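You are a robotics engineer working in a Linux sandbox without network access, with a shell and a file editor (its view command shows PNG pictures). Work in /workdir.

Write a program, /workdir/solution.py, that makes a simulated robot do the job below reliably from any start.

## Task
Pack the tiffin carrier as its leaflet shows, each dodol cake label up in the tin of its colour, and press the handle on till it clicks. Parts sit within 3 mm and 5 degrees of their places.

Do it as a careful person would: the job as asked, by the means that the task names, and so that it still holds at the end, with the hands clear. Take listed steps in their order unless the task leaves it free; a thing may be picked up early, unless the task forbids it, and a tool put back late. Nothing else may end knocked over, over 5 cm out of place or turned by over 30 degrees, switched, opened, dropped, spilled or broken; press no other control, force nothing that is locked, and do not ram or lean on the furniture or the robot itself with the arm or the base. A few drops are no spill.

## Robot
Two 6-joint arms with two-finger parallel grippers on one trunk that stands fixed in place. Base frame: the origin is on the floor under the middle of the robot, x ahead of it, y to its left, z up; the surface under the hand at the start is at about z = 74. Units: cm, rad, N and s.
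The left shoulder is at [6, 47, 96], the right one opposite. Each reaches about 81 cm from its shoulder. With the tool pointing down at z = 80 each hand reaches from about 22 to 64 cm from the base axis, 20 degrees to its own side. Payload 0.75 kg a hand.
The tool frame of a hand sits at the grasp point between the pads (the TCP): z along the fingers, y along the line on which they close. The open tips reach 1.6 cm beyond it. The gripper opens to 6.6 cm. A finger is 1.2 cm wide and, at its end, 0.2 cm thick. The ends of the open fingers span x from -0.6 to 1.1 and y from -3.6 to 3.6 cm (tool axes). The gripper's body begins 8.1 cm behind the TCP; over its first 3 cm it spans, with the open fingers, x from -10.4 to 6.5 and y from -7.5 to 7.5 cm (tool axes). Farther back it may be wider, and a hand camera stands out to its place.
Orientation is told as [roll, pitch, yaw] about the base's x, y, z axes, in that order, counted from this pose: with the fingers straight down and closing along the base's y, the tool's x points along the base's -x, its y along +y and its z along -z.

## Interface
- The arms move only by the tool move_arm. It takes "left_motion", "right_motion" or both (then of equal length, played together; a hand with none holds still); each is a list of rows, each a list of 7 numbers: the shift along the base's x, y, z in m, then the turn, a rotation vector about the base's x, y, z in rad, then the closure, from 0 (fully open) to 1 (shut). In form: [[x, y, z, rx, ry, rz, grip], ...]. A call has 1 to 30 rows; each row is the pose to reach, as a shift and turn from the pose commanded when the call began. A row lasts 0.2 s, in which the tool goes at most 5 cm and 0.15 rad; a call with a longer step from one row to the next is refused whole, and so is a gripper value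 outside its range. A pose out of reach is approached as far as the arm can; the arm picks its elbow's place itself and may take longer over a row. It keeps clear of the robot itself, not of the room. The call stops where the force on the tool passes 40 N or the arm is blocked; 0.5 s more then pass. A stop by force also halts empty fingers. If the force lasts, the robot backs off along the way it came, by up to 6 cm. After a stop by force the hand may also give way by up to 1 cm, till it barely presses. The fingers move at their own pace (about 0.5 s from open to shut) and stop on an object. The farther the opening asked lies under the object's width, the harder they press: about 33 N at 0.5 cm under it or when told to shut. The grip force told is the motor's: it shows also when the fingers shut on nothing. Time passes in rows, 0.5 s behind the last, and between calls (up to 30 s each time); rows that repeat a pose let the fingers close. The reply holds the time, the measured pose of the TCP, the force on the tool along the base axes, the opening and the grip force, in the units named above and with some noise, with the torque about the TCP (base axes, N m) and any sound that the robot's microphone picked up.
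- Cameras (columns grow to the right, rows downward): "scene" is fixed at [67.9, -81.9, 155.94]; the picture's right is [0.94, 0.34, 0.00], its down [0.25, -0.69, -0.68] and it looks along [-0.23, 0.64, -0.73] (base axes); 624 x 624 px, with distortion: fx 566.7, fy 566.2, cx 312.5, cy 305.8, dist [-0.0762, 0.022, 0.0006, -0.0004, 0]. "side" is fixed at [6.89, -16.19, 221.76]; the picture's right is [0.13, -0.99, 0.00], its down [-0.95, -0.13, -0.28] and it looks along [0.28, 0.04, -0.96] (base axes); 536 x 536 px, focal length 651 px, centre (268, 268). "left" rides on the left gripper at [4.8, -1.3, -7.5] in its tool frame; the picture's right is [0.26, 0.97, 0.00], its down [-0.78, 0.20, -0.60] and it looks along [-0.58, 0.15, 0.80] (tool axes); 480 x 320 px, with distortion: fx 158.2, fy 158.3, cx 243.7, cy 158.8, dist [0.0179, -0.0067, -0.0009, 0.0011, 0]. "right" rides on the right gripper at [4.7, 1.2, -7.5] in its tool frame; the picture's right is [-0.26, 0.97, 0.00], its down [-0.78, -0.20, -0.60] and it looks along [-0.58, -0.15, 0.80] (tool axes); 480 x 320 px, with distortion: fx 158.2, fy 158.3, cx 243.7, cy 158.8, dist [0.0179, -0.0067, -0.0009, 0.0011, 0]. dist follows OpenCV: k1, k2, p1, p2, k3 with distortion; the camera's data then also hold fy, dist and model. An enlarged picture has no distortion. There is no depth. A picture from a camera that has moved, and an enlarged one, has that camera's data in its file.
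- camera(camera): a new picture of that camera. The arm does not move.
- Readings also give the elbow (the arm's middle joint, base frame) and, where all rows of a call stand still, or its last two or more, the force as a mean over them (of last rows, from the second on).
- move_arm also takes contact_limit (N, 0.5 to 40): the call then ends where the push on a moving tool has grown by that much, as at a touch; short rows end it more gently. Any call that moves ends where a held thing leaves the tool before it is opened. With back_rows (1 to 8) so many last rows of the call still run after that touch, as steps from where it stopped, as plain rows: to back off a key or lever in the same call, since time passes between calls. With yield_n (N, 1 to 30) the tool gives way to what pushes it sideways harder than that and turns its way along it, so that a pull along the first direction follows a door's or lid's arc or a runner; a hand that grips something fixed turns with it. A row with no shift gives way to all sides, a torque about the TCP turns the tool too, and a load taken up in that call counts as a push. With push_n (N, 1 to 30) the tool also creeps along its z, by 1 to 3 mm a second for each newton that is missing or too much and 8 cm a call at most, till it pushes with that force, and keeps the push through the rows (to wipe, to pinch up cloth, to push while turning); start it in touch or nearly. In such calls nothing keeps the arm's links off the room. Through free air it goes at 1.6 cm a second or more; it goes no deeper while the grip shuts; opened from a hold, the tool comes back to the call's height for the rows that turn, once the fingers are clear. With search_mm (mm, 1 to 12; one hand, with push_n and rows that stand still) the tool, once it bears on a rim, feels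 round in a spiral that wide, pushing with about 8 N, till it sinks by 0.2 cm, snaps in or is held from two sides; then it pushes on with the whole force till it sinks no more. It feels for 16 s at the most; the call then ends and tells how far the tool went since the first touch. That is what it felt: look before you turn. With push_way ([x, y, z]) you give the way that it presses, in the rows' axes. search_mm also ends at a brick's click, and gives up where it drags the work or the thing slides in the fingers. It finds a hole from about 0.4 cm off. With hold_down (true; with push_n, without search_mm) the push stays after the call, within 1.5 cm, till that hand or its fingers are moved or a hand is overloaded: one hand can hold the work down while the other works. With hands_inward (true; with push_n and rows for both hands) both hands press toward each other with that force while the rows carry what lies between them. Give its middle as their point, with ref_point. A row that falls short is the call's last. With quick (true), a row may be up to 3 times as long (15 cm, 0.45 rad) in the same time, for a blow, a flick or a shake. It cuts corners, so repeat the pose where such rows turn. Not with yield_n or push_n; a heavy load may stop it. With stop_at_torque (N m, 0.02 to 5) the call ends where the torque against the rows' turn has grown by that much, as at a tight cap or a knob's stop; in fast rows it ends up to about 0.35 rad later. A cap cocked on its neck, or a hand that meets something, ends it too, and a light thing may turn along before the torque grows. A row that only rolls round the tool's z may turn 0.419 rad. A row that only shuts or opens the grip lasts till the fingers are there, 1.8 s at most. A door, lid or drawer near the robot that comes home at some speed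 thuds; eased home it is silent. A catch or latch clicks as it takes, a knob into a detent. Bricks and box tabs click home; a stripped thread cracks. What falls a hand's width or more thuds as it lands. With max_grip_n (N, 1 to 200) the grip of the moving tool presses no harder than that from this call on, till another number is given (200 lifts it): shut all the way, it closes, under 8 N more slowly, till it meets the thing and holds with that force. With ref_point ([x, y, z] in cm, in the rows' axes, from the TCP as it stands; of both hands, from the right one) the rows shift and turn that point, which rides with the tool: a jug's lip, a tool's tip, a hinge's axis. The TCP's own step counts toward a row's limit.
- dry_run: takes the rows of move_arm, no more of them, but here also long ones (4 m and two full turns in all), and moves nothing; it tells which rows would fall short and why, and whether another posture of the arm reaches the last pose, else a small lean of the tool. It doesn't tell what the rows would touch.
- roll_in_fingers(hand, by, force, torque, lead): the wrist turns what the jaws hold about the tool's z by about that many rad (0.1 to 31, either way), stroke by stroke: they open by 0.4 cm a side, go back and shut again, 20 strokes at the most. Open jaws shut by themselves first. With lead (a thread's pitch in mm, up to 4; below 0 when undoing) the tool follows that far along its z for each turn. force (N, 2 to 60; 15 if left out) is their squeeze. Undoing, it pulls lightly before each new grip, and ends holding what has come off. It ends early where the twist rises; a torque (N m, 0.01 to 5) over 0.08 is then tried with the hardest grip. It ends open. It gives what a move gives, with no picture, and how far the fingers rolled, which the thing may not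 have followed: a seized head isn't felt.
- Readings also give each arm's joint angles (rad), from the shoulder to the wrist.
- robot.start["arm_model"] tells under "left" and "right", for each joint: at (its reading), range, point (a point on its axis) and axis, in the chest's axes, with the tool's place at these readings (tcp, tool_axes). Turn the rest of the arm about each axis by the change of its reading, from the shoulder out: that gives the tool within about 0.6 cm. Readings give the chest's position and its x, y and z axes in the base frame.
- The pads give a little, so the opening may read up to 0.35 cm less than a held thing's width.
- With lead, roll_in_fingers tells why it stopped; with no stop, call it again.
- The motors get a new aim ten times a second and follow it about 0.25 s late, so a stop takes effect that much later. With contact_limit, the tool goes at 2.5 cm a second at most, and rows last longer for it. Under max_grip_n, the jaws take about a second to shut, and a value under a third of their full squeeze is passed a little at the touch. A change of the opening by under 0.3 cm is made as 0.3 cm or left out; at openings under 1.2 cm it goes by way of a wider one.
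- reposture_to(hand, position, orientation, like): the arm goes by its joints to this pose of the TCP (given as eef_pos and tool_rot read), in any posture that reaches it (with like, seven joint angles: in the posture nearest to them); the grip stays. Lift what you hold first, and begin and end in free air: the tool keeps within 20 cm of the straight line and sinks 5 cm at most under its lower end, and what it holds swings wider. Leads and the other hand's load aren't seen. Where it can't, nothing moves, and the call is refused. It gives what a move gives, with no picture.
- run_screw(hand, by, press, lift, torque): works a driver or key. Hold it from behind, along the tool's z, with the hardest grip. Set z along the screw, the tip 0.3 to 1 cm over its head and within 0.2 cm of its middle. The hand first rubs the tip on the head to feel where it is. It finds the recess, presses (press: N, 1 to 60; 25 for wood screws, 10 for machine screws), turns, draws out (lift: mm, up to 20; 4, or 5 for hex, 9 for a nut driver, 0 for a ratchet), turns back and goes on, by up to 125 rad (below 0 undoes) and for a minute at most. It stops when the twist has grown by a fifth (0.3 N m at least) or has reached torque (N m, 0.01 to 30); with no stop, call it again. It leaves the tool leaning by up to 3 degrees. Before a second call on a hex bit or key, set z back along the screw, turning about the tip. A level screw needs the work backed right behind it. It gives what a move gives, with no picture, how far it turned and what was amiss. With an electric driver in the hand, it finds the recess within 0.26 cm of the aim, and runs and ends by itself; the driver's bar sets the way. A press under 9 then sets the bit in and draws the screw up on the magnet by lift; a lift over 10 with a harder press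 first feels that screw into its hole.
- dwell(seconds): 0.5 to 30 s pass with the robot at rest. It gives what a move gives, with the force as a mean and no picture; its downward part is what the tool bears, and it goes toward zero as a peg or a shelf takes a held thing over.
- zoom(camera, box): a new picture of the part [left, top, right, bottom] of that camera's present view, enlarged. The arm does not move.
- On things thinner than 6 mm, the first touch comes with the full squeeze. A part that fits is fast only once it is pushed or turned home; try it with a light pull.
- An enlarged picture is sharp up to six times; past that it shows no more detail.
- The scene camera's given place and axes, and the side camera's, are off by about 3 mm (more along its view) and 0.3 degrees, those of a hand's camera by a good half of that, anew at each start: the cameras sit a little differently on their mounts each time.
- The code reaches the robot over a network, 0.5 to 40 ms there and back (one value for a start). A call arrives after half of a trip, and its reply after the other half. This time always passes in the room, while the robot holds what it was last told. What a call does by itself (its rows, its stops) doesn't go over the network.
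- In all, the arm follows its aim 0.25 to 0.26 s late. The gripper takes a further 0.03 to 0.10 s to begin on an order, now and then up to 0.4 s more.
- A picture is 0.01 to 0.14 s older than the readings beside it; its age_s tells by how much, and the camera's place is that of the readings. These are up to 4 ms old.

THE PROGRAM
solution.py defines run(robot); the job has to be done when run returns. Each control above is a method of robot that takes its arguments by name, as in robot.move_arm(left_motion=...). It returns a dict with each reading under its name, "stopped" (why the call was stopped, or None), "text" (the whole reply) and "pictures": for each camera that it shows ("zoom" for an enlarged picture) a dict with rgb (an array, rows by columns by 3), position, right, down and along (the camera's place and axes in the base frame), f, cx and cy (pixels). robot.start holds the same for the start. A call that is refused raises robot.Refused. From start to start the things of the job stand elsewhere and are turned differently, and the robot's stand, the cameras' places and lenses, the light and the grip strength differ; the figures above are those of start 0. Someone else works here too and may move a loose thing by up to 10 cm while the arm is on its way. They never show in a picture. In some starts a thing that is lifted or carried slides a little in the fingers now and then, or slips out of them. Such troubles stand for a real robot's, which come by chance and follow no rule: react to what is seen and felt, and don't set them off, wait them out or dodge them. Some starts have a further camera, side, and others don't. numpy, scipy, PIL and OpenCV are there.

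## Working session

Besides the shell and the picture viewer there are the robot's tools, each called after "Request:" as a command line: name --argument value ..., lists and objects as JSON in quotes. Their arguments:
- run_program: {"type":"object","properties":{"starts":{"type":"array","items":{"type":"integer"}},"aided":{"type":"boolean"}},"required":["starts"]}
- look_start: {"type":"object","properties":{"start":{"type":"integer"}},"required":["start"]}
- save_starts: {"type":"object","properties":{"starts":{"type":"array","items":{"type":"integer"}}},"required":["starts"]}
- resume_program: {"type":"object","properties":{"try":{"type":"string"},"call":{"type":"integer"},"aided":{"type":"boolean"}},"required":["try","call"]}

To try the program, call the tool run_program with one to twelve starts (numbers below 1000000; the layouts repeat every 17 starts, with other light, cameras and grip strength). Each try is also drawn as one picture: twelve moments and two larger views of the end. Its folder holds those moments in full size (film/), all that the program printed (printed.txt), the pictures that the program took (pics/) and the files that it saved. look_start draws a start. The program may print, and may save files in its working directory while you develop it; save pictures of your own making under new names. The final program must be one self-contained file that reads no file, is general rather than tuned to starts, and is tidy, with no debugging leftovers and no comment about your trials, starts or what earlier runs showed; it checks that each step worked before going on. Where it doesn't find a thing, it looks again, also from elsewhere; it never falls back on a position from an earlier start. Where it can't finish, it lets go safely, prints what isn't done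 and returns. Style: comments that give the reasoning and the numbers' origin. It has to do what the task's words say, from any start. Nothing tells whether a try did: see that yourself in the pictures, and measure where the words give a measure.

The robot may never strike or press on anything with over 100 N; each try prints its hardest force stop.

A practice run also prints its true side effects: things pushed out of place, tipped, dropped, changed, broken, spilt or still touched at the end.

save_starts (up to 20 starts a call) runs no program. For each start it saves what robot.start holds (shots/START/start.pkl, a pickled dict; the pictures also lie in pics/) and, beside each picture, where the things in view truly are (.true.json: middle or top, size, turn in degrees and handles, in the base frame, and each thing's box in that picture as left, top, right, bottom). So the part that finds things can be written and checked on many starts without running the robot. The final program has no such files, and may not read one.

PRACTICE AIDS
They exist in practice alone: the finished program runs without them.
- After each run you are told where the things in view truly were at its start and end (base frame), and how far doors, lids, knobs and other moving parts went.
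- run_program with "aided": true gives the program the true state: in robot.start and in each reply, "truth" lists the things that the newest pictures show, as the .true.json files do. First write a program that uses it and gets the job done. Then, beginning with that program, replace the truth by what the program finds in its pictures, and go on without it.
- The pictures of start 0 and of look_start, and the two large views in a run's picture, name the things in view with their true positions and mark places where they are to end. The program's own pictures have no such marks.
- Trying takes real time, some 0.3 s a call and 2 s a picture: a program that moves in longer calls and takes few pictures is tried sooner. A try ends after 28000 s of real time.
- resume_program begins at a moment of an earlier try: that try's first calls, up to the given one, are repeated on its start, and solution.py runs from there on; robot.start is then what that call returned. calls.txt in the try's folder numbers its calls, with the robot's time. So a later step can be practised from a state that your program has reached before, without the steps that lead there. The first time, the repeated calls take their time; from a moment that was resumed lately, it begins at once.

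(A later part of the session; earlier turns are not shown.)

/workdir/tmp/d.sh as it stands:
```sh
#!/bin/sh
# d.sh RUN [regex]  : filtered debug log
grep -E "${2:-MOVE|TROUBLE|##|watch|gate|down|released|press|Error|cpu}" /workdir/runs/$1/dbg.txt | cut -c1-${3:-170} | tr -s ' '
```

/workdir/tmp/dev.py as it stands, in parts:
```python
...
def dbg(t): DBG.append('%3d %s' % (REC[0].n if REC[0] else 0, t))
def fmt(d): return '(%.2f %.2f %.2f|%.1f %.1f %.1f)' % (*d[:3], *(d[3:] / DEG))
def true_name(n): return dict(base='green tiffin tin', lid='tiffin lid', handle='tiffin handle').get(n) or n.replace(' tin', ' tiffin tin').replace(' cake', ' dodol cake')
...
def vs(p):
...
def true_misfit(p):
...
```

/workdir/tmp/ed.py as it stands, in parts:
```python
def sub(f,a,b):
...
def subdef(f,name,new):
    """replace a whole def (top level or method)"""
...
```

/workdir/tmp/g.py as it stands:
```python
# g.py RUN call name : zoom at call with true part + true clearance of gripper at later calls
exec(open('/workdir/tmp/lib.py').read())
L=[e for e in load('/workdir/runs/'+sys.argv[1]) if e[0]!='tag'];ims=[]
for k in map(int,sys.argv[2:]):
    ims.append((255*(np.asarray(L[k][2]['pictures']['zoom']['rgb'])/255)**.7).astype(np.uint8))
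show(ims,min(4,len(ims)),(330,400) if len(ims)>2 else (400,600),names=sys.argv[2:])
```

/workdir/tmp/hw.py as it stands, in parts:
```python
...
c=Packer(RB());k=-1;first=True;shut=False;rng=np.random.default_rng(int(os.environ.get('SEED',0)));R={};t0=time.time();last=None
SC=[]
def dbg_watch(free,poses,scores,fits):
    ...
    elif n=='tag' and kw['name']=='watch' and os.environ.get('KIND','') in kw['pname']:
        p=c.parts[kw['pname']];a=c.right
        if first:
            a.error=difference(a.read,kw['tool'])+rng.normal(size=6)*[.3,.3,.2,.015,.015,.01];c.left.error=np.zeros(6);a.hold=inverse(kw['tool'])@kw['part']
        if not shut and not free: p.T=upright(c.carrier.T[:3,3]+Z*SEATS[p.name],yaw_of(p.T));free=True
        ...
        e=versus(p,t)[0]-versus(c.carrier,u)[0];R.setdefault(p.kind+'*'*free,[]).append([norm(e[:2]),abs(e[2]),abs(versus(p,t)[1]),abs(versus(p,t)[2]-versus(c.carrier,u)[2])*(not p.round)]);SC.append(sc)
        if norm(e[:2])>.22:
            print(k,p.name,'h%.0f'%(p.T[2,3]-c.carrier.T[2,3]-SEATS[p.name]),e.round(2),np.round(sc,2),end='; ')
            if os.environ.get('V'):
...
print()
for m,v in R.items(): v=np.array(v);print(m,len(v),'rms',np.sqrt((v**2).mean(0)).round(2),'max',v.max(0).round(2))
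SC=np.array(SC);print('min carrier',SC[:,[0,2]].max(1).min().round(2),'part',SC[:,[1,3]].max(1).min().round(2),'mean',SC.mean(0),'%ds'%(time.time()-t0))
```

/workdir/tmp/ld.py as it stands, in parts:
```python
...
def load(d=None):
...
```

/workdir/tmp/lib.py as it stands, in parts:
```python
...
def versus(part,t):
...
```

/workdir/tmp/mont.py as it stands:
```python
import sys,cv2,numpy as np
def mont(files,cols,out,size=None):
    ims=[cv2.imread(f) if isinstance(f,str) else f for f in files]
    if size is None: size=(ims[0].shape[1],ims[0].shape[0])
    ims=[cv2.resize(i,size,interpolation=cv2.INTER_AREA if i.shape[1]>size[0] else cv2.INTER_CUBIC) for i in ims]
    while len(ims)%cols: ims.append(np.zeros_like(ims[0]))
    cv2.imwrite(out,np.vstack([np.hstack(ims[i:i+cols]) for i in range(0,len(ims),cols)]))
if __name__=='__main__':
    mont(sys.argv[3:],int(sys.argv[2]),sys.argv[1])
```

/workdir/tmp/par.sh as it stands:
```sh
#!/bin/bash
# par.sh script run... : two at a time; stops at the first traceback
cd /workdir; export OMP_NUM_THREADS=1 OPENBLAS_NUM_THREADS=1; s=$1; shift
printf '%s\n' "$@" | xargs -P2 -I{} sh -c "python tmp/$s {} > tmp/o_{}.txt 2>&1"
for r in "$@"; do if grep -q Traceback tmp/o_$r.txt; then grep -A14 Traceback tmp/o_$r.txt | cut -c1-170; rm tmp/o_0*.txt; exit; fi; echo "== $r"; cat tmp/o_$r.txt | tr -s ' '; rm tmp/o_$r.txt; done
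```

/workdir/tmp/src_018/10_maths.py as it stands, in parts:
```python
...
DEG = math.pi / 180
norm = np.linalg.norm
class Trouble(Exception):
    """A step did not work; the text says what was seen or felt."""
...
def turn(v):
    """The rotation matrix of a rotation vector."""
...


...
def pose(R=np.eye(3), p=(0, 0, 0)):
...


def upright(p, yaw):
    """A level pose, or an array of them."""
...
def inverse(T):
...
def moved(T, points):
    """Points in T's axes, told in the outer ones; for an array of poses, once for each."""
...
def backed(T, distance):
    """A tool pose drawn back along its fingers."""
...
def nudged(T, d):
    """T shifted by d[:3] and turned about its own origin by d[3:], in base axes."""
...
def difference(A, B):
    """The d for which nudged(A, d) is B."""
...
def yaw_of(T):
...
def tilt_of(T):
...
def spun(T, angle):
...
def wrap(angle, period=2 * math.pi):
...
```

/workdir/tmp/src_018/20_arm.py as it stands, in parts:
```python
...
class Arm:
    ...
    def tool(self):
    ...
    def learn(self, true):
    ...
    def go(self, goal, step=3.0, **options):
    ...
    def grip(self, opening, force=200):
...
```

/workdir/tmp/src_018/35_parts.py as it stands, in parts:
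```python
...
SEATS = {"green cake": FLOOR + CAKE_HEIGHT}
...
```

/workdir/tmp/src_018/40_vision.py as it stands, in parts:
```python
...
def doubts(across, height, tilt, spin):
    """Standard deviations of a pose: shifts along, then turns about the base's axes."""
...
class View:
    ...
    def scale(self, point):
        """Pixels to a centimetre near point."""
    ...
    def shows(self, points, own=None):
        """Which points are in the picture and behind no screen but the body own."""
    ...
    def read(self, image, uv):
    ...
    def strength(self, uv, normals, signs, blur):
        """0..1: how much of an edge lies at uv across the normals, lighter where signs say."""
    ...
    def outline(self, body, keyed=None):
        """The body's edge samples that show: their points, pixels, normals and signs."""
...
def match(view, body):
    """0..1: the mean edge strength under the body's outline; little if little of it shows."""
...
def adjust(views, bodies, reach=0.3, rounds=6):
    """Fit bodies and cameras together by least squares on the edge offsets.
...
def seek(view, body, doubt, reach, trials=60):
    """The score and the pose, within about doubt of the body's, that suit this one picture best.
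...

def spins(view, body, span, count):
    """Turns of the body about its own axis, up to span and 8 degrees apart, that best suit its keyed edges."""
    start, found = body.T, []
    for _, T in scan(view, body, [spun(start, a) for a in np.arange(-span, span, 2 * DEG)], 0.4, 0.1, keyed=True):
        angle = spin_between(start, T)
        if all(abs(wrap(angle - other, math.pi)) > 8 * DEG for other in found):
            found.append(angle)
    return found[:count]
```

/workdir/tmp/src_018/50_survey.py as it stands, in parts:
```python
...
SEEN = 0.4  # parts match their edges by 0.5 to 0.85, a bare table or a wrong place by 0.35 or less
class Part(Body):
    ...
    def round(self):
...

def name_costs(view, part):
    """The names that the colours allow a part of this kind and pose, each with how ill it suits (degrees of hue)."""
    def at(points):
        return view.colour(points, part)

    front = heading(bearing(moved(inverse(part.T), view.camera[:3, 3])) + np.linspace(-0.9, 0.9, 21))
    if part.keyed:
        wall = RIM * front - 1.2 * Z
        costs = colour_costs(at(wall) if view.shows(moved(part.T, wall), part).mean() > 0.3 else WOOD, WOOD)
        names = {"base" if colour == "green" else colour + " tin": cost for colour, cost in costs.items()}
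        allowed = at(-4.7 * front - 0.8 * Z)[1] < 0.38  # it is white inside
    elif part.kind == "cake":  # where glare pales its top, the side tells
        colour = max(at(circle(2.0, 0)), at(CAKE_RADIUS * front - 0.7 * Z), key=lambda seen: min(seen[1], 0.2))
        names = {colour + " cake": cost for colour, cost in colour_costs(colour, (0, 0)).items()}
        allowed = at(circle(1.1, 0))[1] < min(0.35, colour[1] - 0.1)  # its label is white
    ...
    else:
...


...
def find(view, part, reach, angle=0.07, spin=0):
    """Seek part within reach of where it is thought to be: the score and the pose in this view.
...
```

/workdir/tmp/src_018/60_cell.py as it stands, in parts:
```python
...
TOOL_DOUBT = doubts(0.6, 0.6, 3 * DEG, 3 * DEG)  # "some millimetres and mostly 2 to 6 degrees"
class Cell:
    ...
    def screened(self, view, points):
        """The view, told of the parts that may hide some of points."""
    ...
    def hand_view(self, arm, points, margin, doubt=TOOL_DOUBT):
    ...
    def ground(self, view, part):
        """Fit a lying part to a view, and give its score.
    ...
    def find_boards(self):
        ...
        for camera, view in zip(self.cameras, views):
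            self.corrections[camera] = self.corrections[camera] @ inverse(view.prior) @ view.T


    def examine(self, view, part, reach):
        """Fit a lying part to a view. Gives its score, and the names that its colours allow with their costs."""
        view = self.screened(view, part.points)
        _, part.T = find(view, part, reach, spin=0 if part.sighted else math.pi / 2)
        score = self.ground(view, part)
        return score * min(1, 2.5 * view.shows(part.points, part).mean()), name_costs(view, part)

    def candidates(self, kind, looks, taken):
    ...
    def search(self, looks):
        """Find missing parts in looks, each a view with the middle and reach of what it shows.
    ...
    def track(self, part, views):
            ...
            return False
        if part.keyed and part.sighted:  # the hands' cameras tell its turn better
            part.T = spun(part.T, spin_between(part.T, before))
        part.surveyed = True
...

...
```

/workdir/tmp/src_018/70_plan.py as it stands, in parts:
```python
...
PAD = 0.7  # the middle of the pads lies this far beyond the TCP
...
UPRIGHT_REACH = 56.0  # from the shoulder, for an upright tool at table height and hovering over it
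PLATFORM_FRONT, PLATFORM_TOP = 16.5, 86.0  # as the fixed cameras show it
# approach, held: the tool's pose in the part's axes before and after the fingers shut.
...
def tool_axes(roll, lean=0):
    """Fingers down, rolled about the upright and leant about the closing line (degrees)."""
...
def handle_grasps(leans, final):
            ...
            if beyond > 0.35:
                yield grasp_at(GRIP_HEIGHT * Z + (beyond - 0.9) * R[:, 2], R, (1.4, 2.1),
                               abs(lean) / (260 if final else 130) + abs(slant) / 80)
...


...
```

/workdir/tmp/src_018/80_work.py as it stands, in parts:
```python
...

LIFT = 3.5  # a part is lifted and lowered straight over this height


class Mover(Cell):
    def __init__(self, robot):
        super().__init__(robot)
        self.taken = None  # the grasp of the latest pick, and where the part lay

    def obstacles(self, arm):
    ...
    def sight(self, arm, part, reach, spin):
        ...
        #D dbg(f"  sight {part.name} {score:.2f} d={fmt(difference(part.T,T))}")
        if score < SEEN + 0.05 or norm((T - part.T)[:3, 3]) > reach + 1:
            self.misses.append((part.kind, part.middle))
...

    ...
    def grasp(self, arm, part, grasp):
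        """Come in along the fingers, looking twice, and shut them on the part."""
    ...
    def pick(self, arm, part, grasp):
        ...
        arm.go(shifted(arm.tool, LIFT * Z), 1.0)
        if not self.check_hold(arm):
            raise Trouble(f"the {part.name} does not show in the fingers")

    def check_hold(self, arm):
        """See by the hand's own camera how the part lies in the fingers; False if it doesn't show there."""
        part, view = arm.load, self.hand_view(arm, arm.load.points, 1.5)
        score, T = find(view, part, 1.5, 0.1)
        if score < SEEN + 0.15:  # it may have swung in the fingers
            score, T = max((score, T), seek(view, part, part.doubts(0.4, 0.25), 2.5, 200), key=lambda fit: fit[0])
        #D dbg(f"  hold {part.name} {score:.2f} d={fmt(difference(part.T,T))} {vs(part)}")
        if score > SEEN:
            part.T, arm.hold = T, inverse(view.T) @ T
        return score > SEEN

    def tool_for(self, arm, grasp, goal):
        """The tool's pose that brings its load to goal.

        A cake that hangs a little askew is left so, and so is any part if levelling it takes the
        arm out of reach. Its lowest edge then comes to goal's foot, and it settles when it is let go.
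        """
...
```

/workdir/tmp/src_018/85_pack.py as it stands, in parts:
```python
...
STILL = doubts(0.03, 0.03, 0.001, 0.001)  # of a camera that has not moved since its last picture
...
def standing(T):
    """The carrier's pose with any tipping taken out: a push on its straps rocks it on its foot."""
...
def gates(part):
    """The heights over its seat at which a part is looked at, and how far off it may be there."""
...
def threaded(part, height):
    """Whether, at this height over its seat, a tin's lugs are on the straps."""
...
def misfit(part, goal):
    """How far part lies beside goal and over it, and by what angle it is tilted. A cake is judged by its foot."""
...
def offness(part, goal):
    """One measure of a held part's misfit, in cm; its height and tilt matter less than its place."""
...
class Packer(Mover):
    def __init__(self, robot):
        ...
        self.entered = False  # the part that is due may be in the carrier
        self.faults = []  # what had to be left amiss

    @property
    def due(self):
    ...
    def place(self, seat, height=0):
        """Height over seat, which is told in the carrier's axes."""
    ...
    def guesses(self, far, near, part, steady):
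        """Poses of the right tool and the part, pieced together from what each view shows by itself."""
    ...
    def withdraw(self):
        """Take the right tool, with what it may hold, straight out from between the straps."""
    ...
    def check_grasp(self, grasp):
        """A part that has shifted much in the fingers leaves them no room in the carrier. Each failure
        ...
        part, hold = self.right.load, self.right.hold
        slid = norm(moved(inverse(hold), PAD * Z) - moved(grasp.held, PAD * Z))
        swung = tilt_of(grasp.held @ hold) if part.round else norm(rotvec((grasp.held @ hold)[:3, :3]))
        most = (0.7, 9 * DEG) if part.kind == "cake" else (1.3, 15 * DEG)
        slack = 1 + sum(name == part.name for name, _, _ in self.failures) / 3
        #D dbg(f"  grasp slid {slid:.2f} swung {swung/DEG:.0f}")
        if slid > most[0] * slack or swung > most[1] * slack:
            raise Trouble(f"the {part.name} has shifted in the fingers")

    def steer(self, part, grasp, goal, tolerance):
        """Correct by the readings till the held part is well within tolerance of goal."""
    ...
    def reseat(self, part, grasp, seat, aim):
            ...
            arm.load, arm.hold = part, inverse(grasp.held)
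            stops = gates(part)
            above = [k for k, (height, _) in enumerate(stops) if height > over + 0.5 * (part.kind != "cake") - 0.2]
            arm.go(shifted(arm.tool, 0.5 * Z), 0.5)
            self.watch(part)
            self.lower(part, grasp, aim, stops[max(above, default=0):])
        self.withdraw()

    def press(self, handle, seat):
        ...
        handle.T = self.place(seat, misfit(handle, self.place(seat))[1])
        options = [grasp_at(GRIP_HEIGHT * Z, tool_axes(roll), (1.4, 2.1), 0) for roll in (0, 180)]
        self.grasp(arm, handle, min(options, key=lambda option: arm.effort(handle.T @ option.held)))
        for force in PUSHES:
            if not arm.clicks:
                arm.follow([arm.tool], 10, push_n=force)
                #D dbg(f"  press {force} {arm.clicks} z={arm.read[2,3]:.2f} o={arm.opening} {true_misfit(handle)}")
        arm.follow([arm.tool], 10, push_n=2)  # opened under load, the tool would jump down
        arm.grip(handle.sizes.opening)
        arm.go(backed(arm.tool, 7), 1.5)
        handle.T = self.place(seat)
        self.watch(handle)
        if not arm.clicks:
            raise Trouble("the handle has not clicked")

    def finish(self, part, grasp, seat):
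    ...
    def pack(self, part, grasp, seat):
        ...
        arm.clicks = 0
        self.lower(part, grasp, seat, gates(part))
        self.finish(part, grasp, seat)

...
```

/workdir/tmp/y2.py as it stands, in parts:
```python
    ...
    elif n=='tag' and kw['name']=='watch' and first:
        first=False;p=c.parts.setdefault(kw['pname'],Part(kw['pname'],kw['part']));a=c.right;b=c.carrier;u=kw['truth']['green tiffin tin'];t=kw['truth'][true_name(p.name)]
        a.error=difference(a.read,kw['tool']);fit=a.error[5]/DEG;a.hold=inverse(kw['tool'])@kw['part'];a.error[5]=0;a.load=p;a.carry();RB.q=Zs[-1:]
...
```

```bash
cd /workdir; sh tmp/d.sh 018_start5012 "MOVE|TROUBLE|sight|hold|err=" 200 | awk '$1>=295 && $1<=325' | cut -c1-130; sh tmp/d.sh 018_start107 "MOVE|TROUBLE|sight|hold" 200 | awk '$1<=30' | cut -c1-130; cat runs/018_*/dbg.txt | awk '$2=="sight"{k=($4 ~ /^0\./)?$3:$4; s=($4 ~ /^0\./)?$4:$5; a[k]=a[k] " " s} END{for(k in a) print k a[k]}' | python -c "
import sys,numpy as np
for l in sys.stdin:
    t=l.split();v=np.sort(np.array(t[1:],float));print(t[0],len(v),v[:6],np.median(v))"; cat runs/018_*/dbg.txt | awk '$2=="hold"{k=($4 ~ /^0\./)?$3:$4; s=($4 ~ /^0\./)?$4:$5; a[k]=a[k] " " s} END{for(k in a) print k a[k]}' | python -c "
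import sys,numpy as np
for l in sys.stdin:
    t=l.split();v=np.sort(np.array(t[1:],float));print('hold',t[0],len(v),v[:6],np.median(v))"; python tmp/g.py 018_start5012 303 319
```

```text
297 MOVE red tin left final=False lean=0 level=True [42.1 33.4 79.3] -> [35. -1.5 78.5] vs[0.4 0.3 0.1 t0/0 y2]
301 sight red tin 0.72 d=(-0.43 -0.17 0.04|-0.7 0.5 -4.1)
301 err=(0.21 0.17 0.33|0.3 -1.0 5.2) vs[0.3 0.2 0.1 t0/0 y1]
303 sight red tin 0.17 d=(2.55 0.49 1.53|0.7 -0.2 -2.3)
303 TROUBLE the left hand's camera does not show the red tin where it was
313 MOVE red tin left final=False lean=0 level=True [46.4 28.8 79.3] -> [35. -1.5 78.5] vs[0.2 0.2 0.1 t0/0 y-0]
317 sight red tin 0.80 d=(-0.08 0.23 0.12|0.1 -0.3 1.2)
317 err=(0.25 0.08 0.24|0.3 -0.6 4.1) vs[0.2 0.3 0.1 t0/0 y0]
319 sight red tin 0.77 d=(0.04 -0.05 -0.04|0.1 -0.1 0.1)
319 err=(0.23 0.11 0.29|0.2 -0.5 4.0) vs[0.2 0.2 0.1 t0/0 y0]
 11 MOVE yellow cake right final=False lean=38 level=True [57.4 -5.3 76.6] -> [ 30.5 -31.5 77.4] vs[0.1 0.4 0.0 t0/0 y0]
 15 sight yellow cake 0.63 d=(-0.32 -0.27 -0.23|1.9 0.9 0.0)
 17 sight yellow cake 0.63 d=(0.17 0.24 -0.03|0.6 0.2 0.0)
 24 hold yellow cake 0.49 d=(0.11 0.34 2.33|2.7 -0.7 -0.0) vs[0.1 0.1 0.3 t1/0 y0]
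 27 hold yellow cake 0.36 d=(0.15 0.85 -0.61|-8.2 -1.1 -0.0) vs[0.3 0.8 3.3 t4/1 y0]
 28 TROUBLE the right arm stopped in row 4 (right hand): the force on the tool passed its limit at 43 N (the readings are from aft
cake 89 [0.45 0.52 0.53 0.59 0.6  0.63] 0.73
tin 107 [0.17 0.57 0.58 0.62 0.62 0.63] 0.72
base 18 [0.5  0.51 0.52 0.54 0.55 0.55] 0.575
lid 28 [0.82 0.82 0.82 0.82 0.82 0.82] 0.83
handle 44 [0.52 0.54 0.54 0.54 0.55 0.55] 0.6
hold cake 63 [0.24 0.36 0.44 0.47 0.49 0.51] 0.67
hold tin 79 [0.57 0.58 0.59 0.59 0.59 0.62] 0.69
hold base 16 [0.41 0.52 0.58 0.61 0.62 0.64] 0.65
hold lid 19 [0.65 0.68 0.69 0.7  0.7  0.71] 0.74
hold handle 15 [0.46 0.53 0.54 0.56 0.56 0.56] 0.57
```

```bash
cd /workdir/tmp; cat > e1.py <<'E'
from ed import *
# --- hold
subdef(80,'check_hold','''
    def check_hold(self, arm):
        """See by the hand's own camera how the part lies in the fingers; False if it doesn't show there.

        It may have swung about the pads, but a fit that has it slid far on them has taken one edge for another.
        """
        part, view = arm.load, self.hand_view(arm, arm.load.points, 1.5)
        fits = [find(view, part, reach, 0.1) for reach in (0.5, 1.5)]
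        if max(score for score, _ in fits) < SEEN + 0.15 and not part.round:
            fits.append(seek(view, part, part.doubts(0.4, 0.25), 2.5, 200))
        score, T = max(fits, key=lambda fit: fit[0] - 0.08 * slide(self.taken[0], inverse(view.T) @ fit[1]) ** 2)
        #D dbg(f"  hold {part.name} {score:.2f} d={fmt(difference(part.T,T))} {vs(part)}")
        if score > SEEN:
            part.T, arm.hold = T, inverse(view.T) @ T
        return score > SEEN
''')
sub(80,'''LIFT = 3.5  # a part is lifted and lowered straight over this height

''','''LIFT = 3.5  # a part is lifted and lowered straight over this height


def slide(grasp, hold):
    """How far a part that lies at hold in the tool's axes has slid on the pads since grasp."""
    return norm(moved(inverse(hold), PAD * Z) - moved(grasp.held, PAD * Z))

''')
sub(80,'''        if not self.check_hold(arm):
            raise''','''        if not self.check_hold(arm) and part.kind != "cake":  # a cake is proved by the opening, too
            raise''')
sub(80,'if score < SEEN + 0.05 or norm','if score < min(part.sizes.least, SEEN + 0.05) or norm')
sub(85,'''        slid = norm(moved(inverse(hold), PAD * Z) - moved(grasp.held, PAD * Z))
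''','''        slid = slide(grasp, hold)
''')
# --- handle width
sub(70,'R, (1.4, 2.1),','R, GRIP_WIDTH,')
sub(85,'tool_axes(roll), (1.4, 2.1), 0)','tool_axes(roll), GRIP_WIDTH, 0)')
sub(70,'''PLATFORM_FRONT, PLATFORM_TOP =''','''GRIP_WIDTH = (1.1, 2.1)  # the handle's grip is 1.3 to 1.8 thick, and the pads give by up to 0.35
PLATFORM_FRONT, PLATFORM_TOP =''')
# --- survey
sub(60,'''        _, part.T = find(view, part, reach, spin=0 if part.sighted else math.pi / 2)
        score = self.ground(view, part)
        return score * min(1, 2.5 * view.shows(part.points, part).mean()), name_costs(view, part)
''','''        _, part.T = find(view, part, reach, spin=0.2 * (part.kind == "base") if part.sighted else math.pi / 2)
        score = self.ground(view, part) * min(1, 2.5 * view.shows(part.points, part).mean())
        stacked = part.kind == "base" and len(self.packed) > 1  # then its shape alone tells it from all else
        return score, {"base": 0} if stacked else name_costs(view, part)
''')
sub(60,'''        if part.keyed and part.sighted:  # the hands' cameras tell its turn better
''','''        if part.kind == "tin" and part.sighted:  # from afar, long straps tell a turn to 2 degrees; lugs may not
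''')
sub(60,'''@ inverse(view.prior) @ view.T


    def examine''','''@ inverse(view.prior) @ view.T

    def examine''')
sub(50,'''



def name_costs''','''

def name_costs''')
# --- vision
sub(40,'''def spins(view, body, span, count):''','''def turn_merits(view, body, angles):
    """For each turn of the body about its own axis, by how much its keyed edges' strength exceeds that of chance."""
    start, merits = body.T, []
    for angle in angles:
        body.T = spun(start, angle)
        _, uv, normals, signs = view.outline(body, keyed=True)
        merits.append((view.strength(uv, normals, signs, 0.06 * view.scale(start[:3, 3])) - 0.2).sum() if len(uv) else 0)
    body.T = start
    return np.array(merits)


def spins(view, body, span, count):''')
# --- watch
subdef(85,'watch','''
    def turns(self, far, near, part):
        """The turns of the carrier, and of the right tool with the held part, that best suit straps and lugs.

        Neither turn moves a round edge, so the fit may rest at a wrong one. One of 4 degrees costs an edge sample.
        """
        steps = np.arange(-18, 19)
        carrier, held = (turn_merits(far, body, steps * DEG) - (steps / 4) ** 2 for body in (self.carrier, part))
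        between = turn_merits(near, self.carrier, np.arange(-36, 37) * DEG)
        merits = carrier[:, None] + held + between[36 + steps[:, None] - steps]
        return steps[list(divmod(merits.argmax(), len(steps)))] * DEG

    def watch(self, part, first=False):
        """Fit the carrier, the part and both tools to a picture from each hand, and give these views."""
        left, right, carrier, reach = self.left, self.right, self.carrier, 3.5 if first else 1.0
        both = np.vstack([carrier.points, part.points])
        far = self.screened(self.hand_view(left, both, reach, TOOL_DOUBT if first else STILL), both)
        top = both[norm(both - part.T[:3, 3], axis=1) < 9]
        steady, erect = right.load and not first, right.tool[2, 2] < -0.95
        near = self.screened(self.hand_view(right, top, 1.5, TOOL_DOUBT / (2 if steady else 1)), top)
        far.screens.append((right.shape, near, 0.2))
        # Long straps tell the right tool's tilt well, but a full carrier hardly does. In one posture
        # the reading's error stays the same within half a degree, so the earlier pictures vouch for it.
        if erect and len(self.tilts) > 3:
            near.prior = nudged(right.read, np.r_[right.error[:3], np.median(self.tilts, 0), right.error[5]])
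            near.doubt = np.r_[near.doubt[:3], 0.5 * DEG, 0.5 * DEG, near.doubt[5]]
        seen = find(far, carrier, reach, 0.04)[1]
        carrier.prior, carrier.doubt = standing(carrier.T), doubts(0.3, 0.05, 0.5 * DEG, 2 * DEG)
        part.prior, part.doubt = part.T, part.doubts(0.6, 4 * DEG)
        if part.kind == "cake":  # it hangs within about 2 degrees of level, which is closer than its edges tell
            part.prior, part.doubt = upright(part.T[:3, 3], yaw_of(part.T)), part.doubts(0.6, 1.5 * DEG)
        free = far, near, carrier, part

        def take(poses):
            for item, T in zip(free, poses):
                item.T = T

        def fitted(poses):
            take(poses)
            adjust([far, near], [carrier, part], 0.25)
            return [match(view, body) for view in (far, near) for body in (carrier, part)], [k.T for k in free]

        # Edges are only caught from 2 mm off, so fresh starts are tried beside what was expected.
        starts = [[item.T for item in free]]
        if first:
            far.T = carrier.T @ inverse(seen) @ far.T
        else:
            carrier.T = seen
        starts += [[far.T, tool, carrier.T, T] for tool, T in self.guesses(far, near, part, steady)]
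        fits = [fitted(poses) for poses in starts]
        scores, poses = max(fits, key=lambda fit: sum(fit[0]) + 0.02 * (fit is fits[0]))
        take(poses)
        if right.load and not part.round:
            own, held = self.turns(far, near, part)
            if abs(own - held) > 1.5 * DEG:
                about = pose(np.eye(3), part.T[:3, 3])
                about = about @ pose(turn(Z * held)) @ inverse(about)
                near.prior, part.prior = about @ near.prior, about @ part.prior
                turned = fitted([far.T, about @ near.T, spun(carrier.T, own), about @ part.T])
                #D dbg(f"   turns {own/DEG:.0f} {held/DEG:.0f} {sum(turned[0])-sum(scores):.2f}")
                scores, poses = max((scores, poses), turned, key=lambda fit: sum(fit[0]))
        #D dbg_watch(free, poses, scores, fits)
        for body, score in ((carrier, max(scores[0], scores[2]) + 0.05), (part, max(scores[1], scores[3]))):
            if score < SEEN:
                take(starts[0])
                raise Trouble(f"the hands' cameras lost sight of the {body.name}")
        take(poses)
        left.learn(far.T)
        right.learn(near.T)
        right.hold = inverse(near.T) @ part.T
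        if erect:
            self.tilts.append(right.error[3:5])
        return far, near
''')
sub(85,'''        self.faults = []  # what had to be left amiss
''','''        self.faults = []  # what had to be left amiss
        self.tilts = []  # by which the right tool was seen to be off its reading, upright over the carrier
''')
E
python e1.py; grep -n "def spun" -A4 ../src/10_maths.py; grep -n "def nudged" -A4 ../src/10_maths.py; grep -n "def spin_between" -A4 ../src/10_maths.py
```

```text
103:def spun(T, angle):
104-    return T @ pose(turn(Z * angle))
105-
106-
107-def wrap(angle, period=2 * math.pi):
80:def nudged(T, d):
81-    """T shifted by d[:3] and turned about its own origin by d[3:], in base axes."""
82-    return pose(turn(d[3:]) @ T[:3, :3], T[:3, 3] + d[:3])
83-
84-
98:def spin_between(A, B):
99-    """The turn about A's own axis that brings it nearest to B."""
100-    return yaw_of(inverse(A) @ B)
101-
102-
```

```bash
cd /workdir/tmp; cat > e1.py <<'E'
from ed import *
subdef(85,'lower','''
    def lower(self, part, grasp, seat, k=0):
        """Lower the held part to seat, correcting by sight at each gate from the k-th on; let go and look."""
        arm, stops, tries = self.right, gates(part), 0
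        for _ in range(len(stops) + 20):
            height, tolerance = stops[k]
            if threaded(part, height):  # against the straps, corrections would only wind the arm up
                arm.go(self.tool_for(arm, grasp, self.place(seat, height)), 1.0)
            else:
                self.steer(part, grasp, self.place(seat, height), tolerance)
            self.watch(part)
            beside, over, tilt = misfit(part, self.place(seat, height))
            #D dbg(f"  gate {k} h={height:.1f} {beside:.2f} {over:.2f} t{tilt/DEG:.1f} c{tilt_of(self.carrier.T)/DEG:.1f}")
            if part.kind != "cake":
                self.check_grasp(grasp)
            if threaded(part, height) and (over > 0.7 or tilt > 7 * DEG):  # caught on a strap
                k, tries = k - 1, 0
            elif threaded(part, height) and beside > 0.7:  # the lugs have passed beside the straps
                self.withdraw()
                k, tries = 0, 0
            elif offness(part, self.place(seat, height)) < tolerance * (1 + tries / 4):
                k, tries = k + 1, 0
            else:
                tries += 1
            if k == len(stops):
                break
        else:
            raise Trouble(f"the {part.name} does not line up with the carrier")
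        if part.kind != "cake":  # a further move would put a cake 1 mm off again; it is let go where it is
            arm.go(self.tool_for(arm, grasp, self.place(seat, 0 if part.kind == "handle" else -0.2)), 0.4)
        #D dbg(f"  down {np.round(misfit(part,self.place(seat)),2)} {true_misfit(part)}")
        arm.load, part.T = None, self.place(seat)
        arm.grip(arm.opening + 0.55 if part.kind == "cake" else part.sizes.opening)
        arm.go(backed(arm.tool, 2), 0.7)
        self.withdraw()
        self.watch(part)
        #D dbg(f"  released {np.round(misfit(part,self.place(seat)),2)} {true_misfit(part)}")
''')
sub(85,'''            stops = gates(part)
            above = [k for k, (height, _) in enumerate(stops) if height > over + 0.5 * (part.kind != "cake") - 0.2]
''','''            above = [k for k, (height, _) in enumerate(gates(part)) if height > over + 0.5 * (part.kind != "cake") - 0.2]
''')
sub(85,'self.lower(part, grasp, aim, stops[max(above, default=0):])','self.lower(part, grasp, aim, max(above, default=0))')
sub(85,'self.lower(part, grasp, seat, gates(part))','self.lower(part, grasp, seat)')
sub(85,'''        handle.T = self.place(seat)
        self.watch(handle)
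        if not arm.clicks:
            raise Trouble("the handle has not clicked")
''','''        if not arm.clicks:
            raise Trouble("the handle has not clicked")
        handle.T = self.place(seat)
''')
sub(85,'''        #D dbg(f"  grasp slid {slid:.2f} swung {swung/DEG:.0f}")
''','''        #D if slid > most[0] * .6 or swung > most[1] * .6: dbg(f"  grasp slid {slid:.2f} swung {swung/DEG:.0f}")
''')
E
python e1.py; python - <<'E'
s=open('/workdir/tmp/hw.py').read()
s=s.replace("""        if first:
            a.error=difference(a.read,kw['tool'])+""","""        if first:
            u=kw['truth'][true_name('base')];c.carrier.T=spun(c.carrier.T,(wrap(u['yaw']-yaw_of(c.carrier.T)/DEG,180)+rng.normal()*1.5)*DEG)
            a.error=difference(a.read,kw['tool'])+""")
s=s.replace("c.left.error=np.zeros(6);","c.left.error=np.zeros(6);a.error[5]+=float(os.environ.get('YAW',0))*DEG*rng.choice([-1,1])*(not p.round);")
s=s.replace("if norm(e[:2])>.22:","ye=0 if p.round else wrap(versus(p,t)[2]-versus(c.carrier,u)[2],180)\n        if norm(e[:2])>.25 or abs(ye)>3:")
s=s.replace("print(k,p.name,'h%.0f'%(p.T[2,3]-c.carrier.T[2,3]-SEATS[p.name]),e.round(2),np.round(sc,2),end='; ')","print(k,''.join(w[0] for w in p.name.split()),'h%.0f'%(p.T[2,3]-c.carrier.T[2,3]-SEATS[p.name]),'%.1f,%.1f'%tuple(e[:2]),'y%.0f'%ye*(abs(ye)>3),'t%d'%u['tilt']*(u['tilt']>1),end='; ')")
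s=s.replace("for m,v in R.items(): v=np.array(v);print(m,len(v),'rms',np.sqrt((v**2).mean(0)).round(2),'max',v.max(0).round(2))","for m,v in R.items(): v=np.array(v);print(m,len(v),'%.2f/%.2f'%(np.sqrt((v**2).mean(0))[0],v.max(0)[0]),'y%.1f'%np.sqrt((v**2).mean(0))[3]*(m in('tin','handle')),end=' | ')")
s=s.replace("'mean',SC.mean(0),","")
s=s.replace("p=c.parts[kw['pname']];a=c.right","p=c.parts.setdefault(kw['pname'],Part(kw['pname'],kw['part']));a=c.right")
open('/workdir/tmp/hw.py','w').write(s)
E
cd /workdir; time tmp/par.sh hw.py 018_start103 018_start101 2>&1 | cut -c1-1200
```

```text
== 018_start103
383 rc h1 -0.1,0.3 ; 394 rc h0 -0.3,0.2 ; 502 pc h11 0.2,0.2 ; 505 pc h10 0.3,0.0 ; 511 pc h5 0.2,-0.1 ; 526 the hands' cameras lost sight of the purple cake
580 the hands' cameras lost sight of the purple cake
583 the hands' cameras lost sight of the purple cake
596 the hands' cameras lost sight of the purple cake
606 pc h0 -0.2,0.4 t7; 616 the hands' cameras lost sight of the purple cake
626 the hands' cameras lost sight of the base
636 the hands' cameras lost sight of the base
639 the hands' cameras lost sight of the base
649 the hands' cameras lost sight of the base
659 the hands' cameras lost sight of the base
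669 the hands' cameras lost sight of the base
751 l h6 -0.2,0.3 ; 754 l h6 -0.2,0.3 ; 758 l h6 -0.1,0.2 ; 805 l h0 0.2,-0.3 ; 810 l h1 0.2,-0.3 ; 872 h h3 -0.2,0.3 ; 
cake 37 0.17/0.49 | cake* 9 0.08/0.10 | tin 22 0.10/0.23 y0.9 | tin* 3 0.06/0.08 | lid 9 0.22/0.37 | lid* 6 0.22/0.38 | handle 4 0.25/0.32 y0.7 | handle* 5 0.19/0.23 | min carrier 0.39 part 0.41 204s
== 018_start101
577 rc h1 -0.3,0.2 ; 830 h h-0 -0.1,-0.1 y-3 ; 
cake 35 0.12/0.24 | cake* 13 0.13/0.36 | tin 24 0.09/0.16 y1.1 | tin* 3 0.08/0.11 | lid 5 0.07/0.09 | lid* 1 0.09/0.09 | handle 3 0.19/0.21 y1.9 | handle* 2 0.12/0.16 | min carrier 0.47 part 0.47 158s
real	3m25.524s
user	6m0.827s
sys	0m1.023s
```

```bash
cd /workdir; time (KIND=tin YAW=10 tmp/par.sh hw.py 018_start104 018_start107 018_start5012 018_start5033 2>&1 | cut -c1-900; KIND=tin tmp/par.sh hw.py 013_start107 018_start106 2>&1 | cut -c1-1200)
```

```text
== 018_start104
439 rt h15 -0.4,-0.1 ; 442 rt h14 -0.4,0.1 ; 445 rt h14 -0.3,0.1 ; 449 rt h11 -0.4,0.2 ; 453 rt h9 -0.2,0.1 ; 631 pt h9 0.1,0.3 ; 634 pt h10 0.0,0.3 ; 
tin 23 0.23/0.41 y0.6 | tin* 3 0.09/0.12 | min carrier 0.47 part 0.58 46s
== 018_start107
212 yt h18 -0.1,0.0 y7 ; 216 yt h18 0.0,-0.0 y7 ; 348 rt h14 -0.1,-0.1 y6 ; 352 rt h14 -0.0,-0.1 y4 ; 356 rt h11 -0.0,-0.0 y4 ; 
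tin 24 0.07/0.15 y2.8 | tin* 3 0.05/0.05 | min carrier 0.52 part 0.61 46s
== 018_start5012
198 yt h19 -0.1,0.0 y4 ; 201 yt h18 -0.0,-0.0 y3 ; 358 rt h15 -0.1,-0.0 y4 ; 
tin 24 0.09/0.16 y1.5 | tin* 3 0.10/0.14 | min carrier 0.47 part 0.57 49s
== 018_start5033
339 rt h13 -0.1,0.0 y3 ; 
tin 23 0.08/0.12 y1.5 | tin* 3 0.11/0.15 | min carrier 0.44 part 0.58 45s
== 013_start107
466 rt h14 -0.0,-0.5 ; 469 rt h15 0.0,-0.5 ; 473 rt h11 -0.0,-0.4 ; 501 the hands' cameras lost sight of the red tin

tin 41 0.16/0.54 y1.2 | tin* 3 0.05/0.07 | min carrier 0.48 part 0.6 69s
== 018_start106
496 yt h19 0.3,-0.2 y-6 ; 499 yt h18 0.2,-0.2 ; 517 yt h13 0.0,-0.0 y7 ; 522 yt h13 0.1,-0.1 y7 ; 713 rt h15 0.1,-0.1 y-3 ; 866 pt h4 -0.1,0.3 ; 915 pt h5 0.0,0.0 y3 ; 918 pt h5 0.1,-0.2 y4 ; 926 pt h5 0.1,-0.2 y4 ; 935 pt h5 0.0,-0.2 y4 ; 944 pt h5 0.0,-0.3 y5 ; 947 pt h5 0.0,-0.1 y6 ; 950 pt h5 0.0,-0.1 y6 ; 956 pt h5 0.0,-0.1 y8 ; 959 pt h6 0.0,-0.2 y8 ; 962 pt h5 -0.0,-0.2 y9 ; 972 pt h4 0.1,-0.3 y12 ; 982 pt h5 0.1,-0.3 y12 ; 985 pt h4 -0.0,-0.0 y13 ; 995 pt h6 0.0,-0.2 y12 ; 1005 pt h6 0.0,-0.2 y11 ; 1015 pt h6 -0.1,-0.1 y12 ; 1025 pt h6 0.0,-0.2 y12 ; 1035 pt h6 -0.0,-0.1 y12 ; 1045 pt h6 -0.0,-0.2 y12 ; 1055 pt h6 -0.0,-0.2 y11 ; 1065 pt h6 -0.0,-0.2 y12 ; 1075 pt h6 0.0,-0.2 y11 ; 1112 pt h10 0.0,-0.1 y-13 ; 1120 pt h7 -0.0,-0.1 y3 ; 1124 pt h7 -0.1,-0.0 y3 ; 1129 pt h5 -0.1,-0.1 y4 ; 1132 pt h5 0.1,-0.3 ; 1141 pt h5 -0.1,-0.2 y4 ; 1145 pt h6 -0.1,-0.2 y4 ; 1151 pt h6 -0.0,-0.2 y4 ; 1154 pt h6 -0.1,-0.1 y4 ; 1157 pt h5 0.1,-0.3 ; 1162 pt h5 -0.0,-0.0 y3 ; 1177 pt h1 -0.0,-0.1 y3 ; 
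tin 111 0.15/0.36 y4.9 | tin* 3 0.03/0.05 | min carrier 0.48 part 0.4 186s
real	4m44.205s
user	7m23.564s
sys	0m1.771s
```

```bash
cd /workdir; time tmp/par.sh hw.py 018_start104 018_start107 018_start5012 018_start5033 2>&1 | cut -c1-900; for r in 104 107 5012 5033; do grep -h " watch " runs/018_start$r/dbg.txt | python -c "
import sys,re,numpy as np
v=np.array([[float(x) for x in re.search(r'rel\[(\S+) (\S+)',l).groups()] for l in sys.stdin]);d=np.hypot(*v.T);print('live',len(d),np.sqrt((d**2).mean()).round(2),d.max().round(2))"; done
```

```text
== 018_start104
277 yt h18 -0.3,-0.0 ; 282 yt h18 -0.3,-0.0 ; 442 rt h14 -0.2,0.2 ; 631 pt h9 -0.0,0.4 ; 634 pt h10 -0.0,0.4 ; 752 l h6 0.1,-0.3 ; 755 l h6 0.1,-0.3 ; 760 l h2 -0.0,-0.3 ; 769 l h-0 0.2,-0.4 ; 829 h h0 0.1,-0.1 y-3 ; 
cake 29 0.11/0.19 | cake* 8 0.08/0.16 | tin 23 0.20/0.36 y0.8 | tin* 3 0.08/0.13 | lid 4 0.28/0.30 | lid* 1 0.42/0.42 | handle 3 0.07/0.08 y0.5 | handle* 2 0.09/0.11 | min carrier 0.45 part 0.45 127s
== 018_start107
216 yt h18 -0.1,-0.1 y7 ; 221 yt h15 -0.2,0.0 y6 ; 225 yt h14 -0.1,0.0 y5 ; 348 rt h14 0.3,-0.2 ; 352 rt h14 0.2,-0.3 ; 478 pt h10 0.1,-0.4 ; 
cake 27 0.08/0.19 | cake* 4 0.09/0.11 | tin 24 0.17/0.42 y2.5 | tin* 3 0.05/0.06 | lid 4 0.09/0.11 | lid* 1 0.11/0.11 | handle 3 0.05/0.07 y0.7 | handle* 2 0.06/0.07 | min carrier 0.5 part 0.46 115s
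== 018_start5012
616 l h1 0.2,-0.2 ; 
cake 26 0.10/0.18 | cake* 5 0.10/0.11 | tin 24 0.08/0.13 y1.0 | tin* 3 0.09/0.12 | lid 4 0.16/0.30 | lid* 1 0.08/0.08 | handle 3 0.19/0.22 y1.3 | handle* 2 0.14/0.16 | min carrier 0.46 part 0.49 124s
== 018_start5033
125 the hands' cameras lost sight of the green cake
576 l h5 0.2,-0.1 ; 
cake 25 0.11/0.20 | cake* 4 0.11/0.14 | tin 23 0.07/0.13 y1.1 | tin* 3 0.11/0.16 | lid 5 0.15/0.26 | lid* 1 0.01/0.01 | handle 5 0.14/0.18 y1.6 | handle* 2 0.15/0.17 | min carrier 0.44 part 0.41 125s
live 73 0.18 0.56
live 68 0.09 0.24
live 68 0.11 0.25
live 69 0.13 0.51
real	4m13.668s
user	8m8.474s
sys	0m1.481s
```

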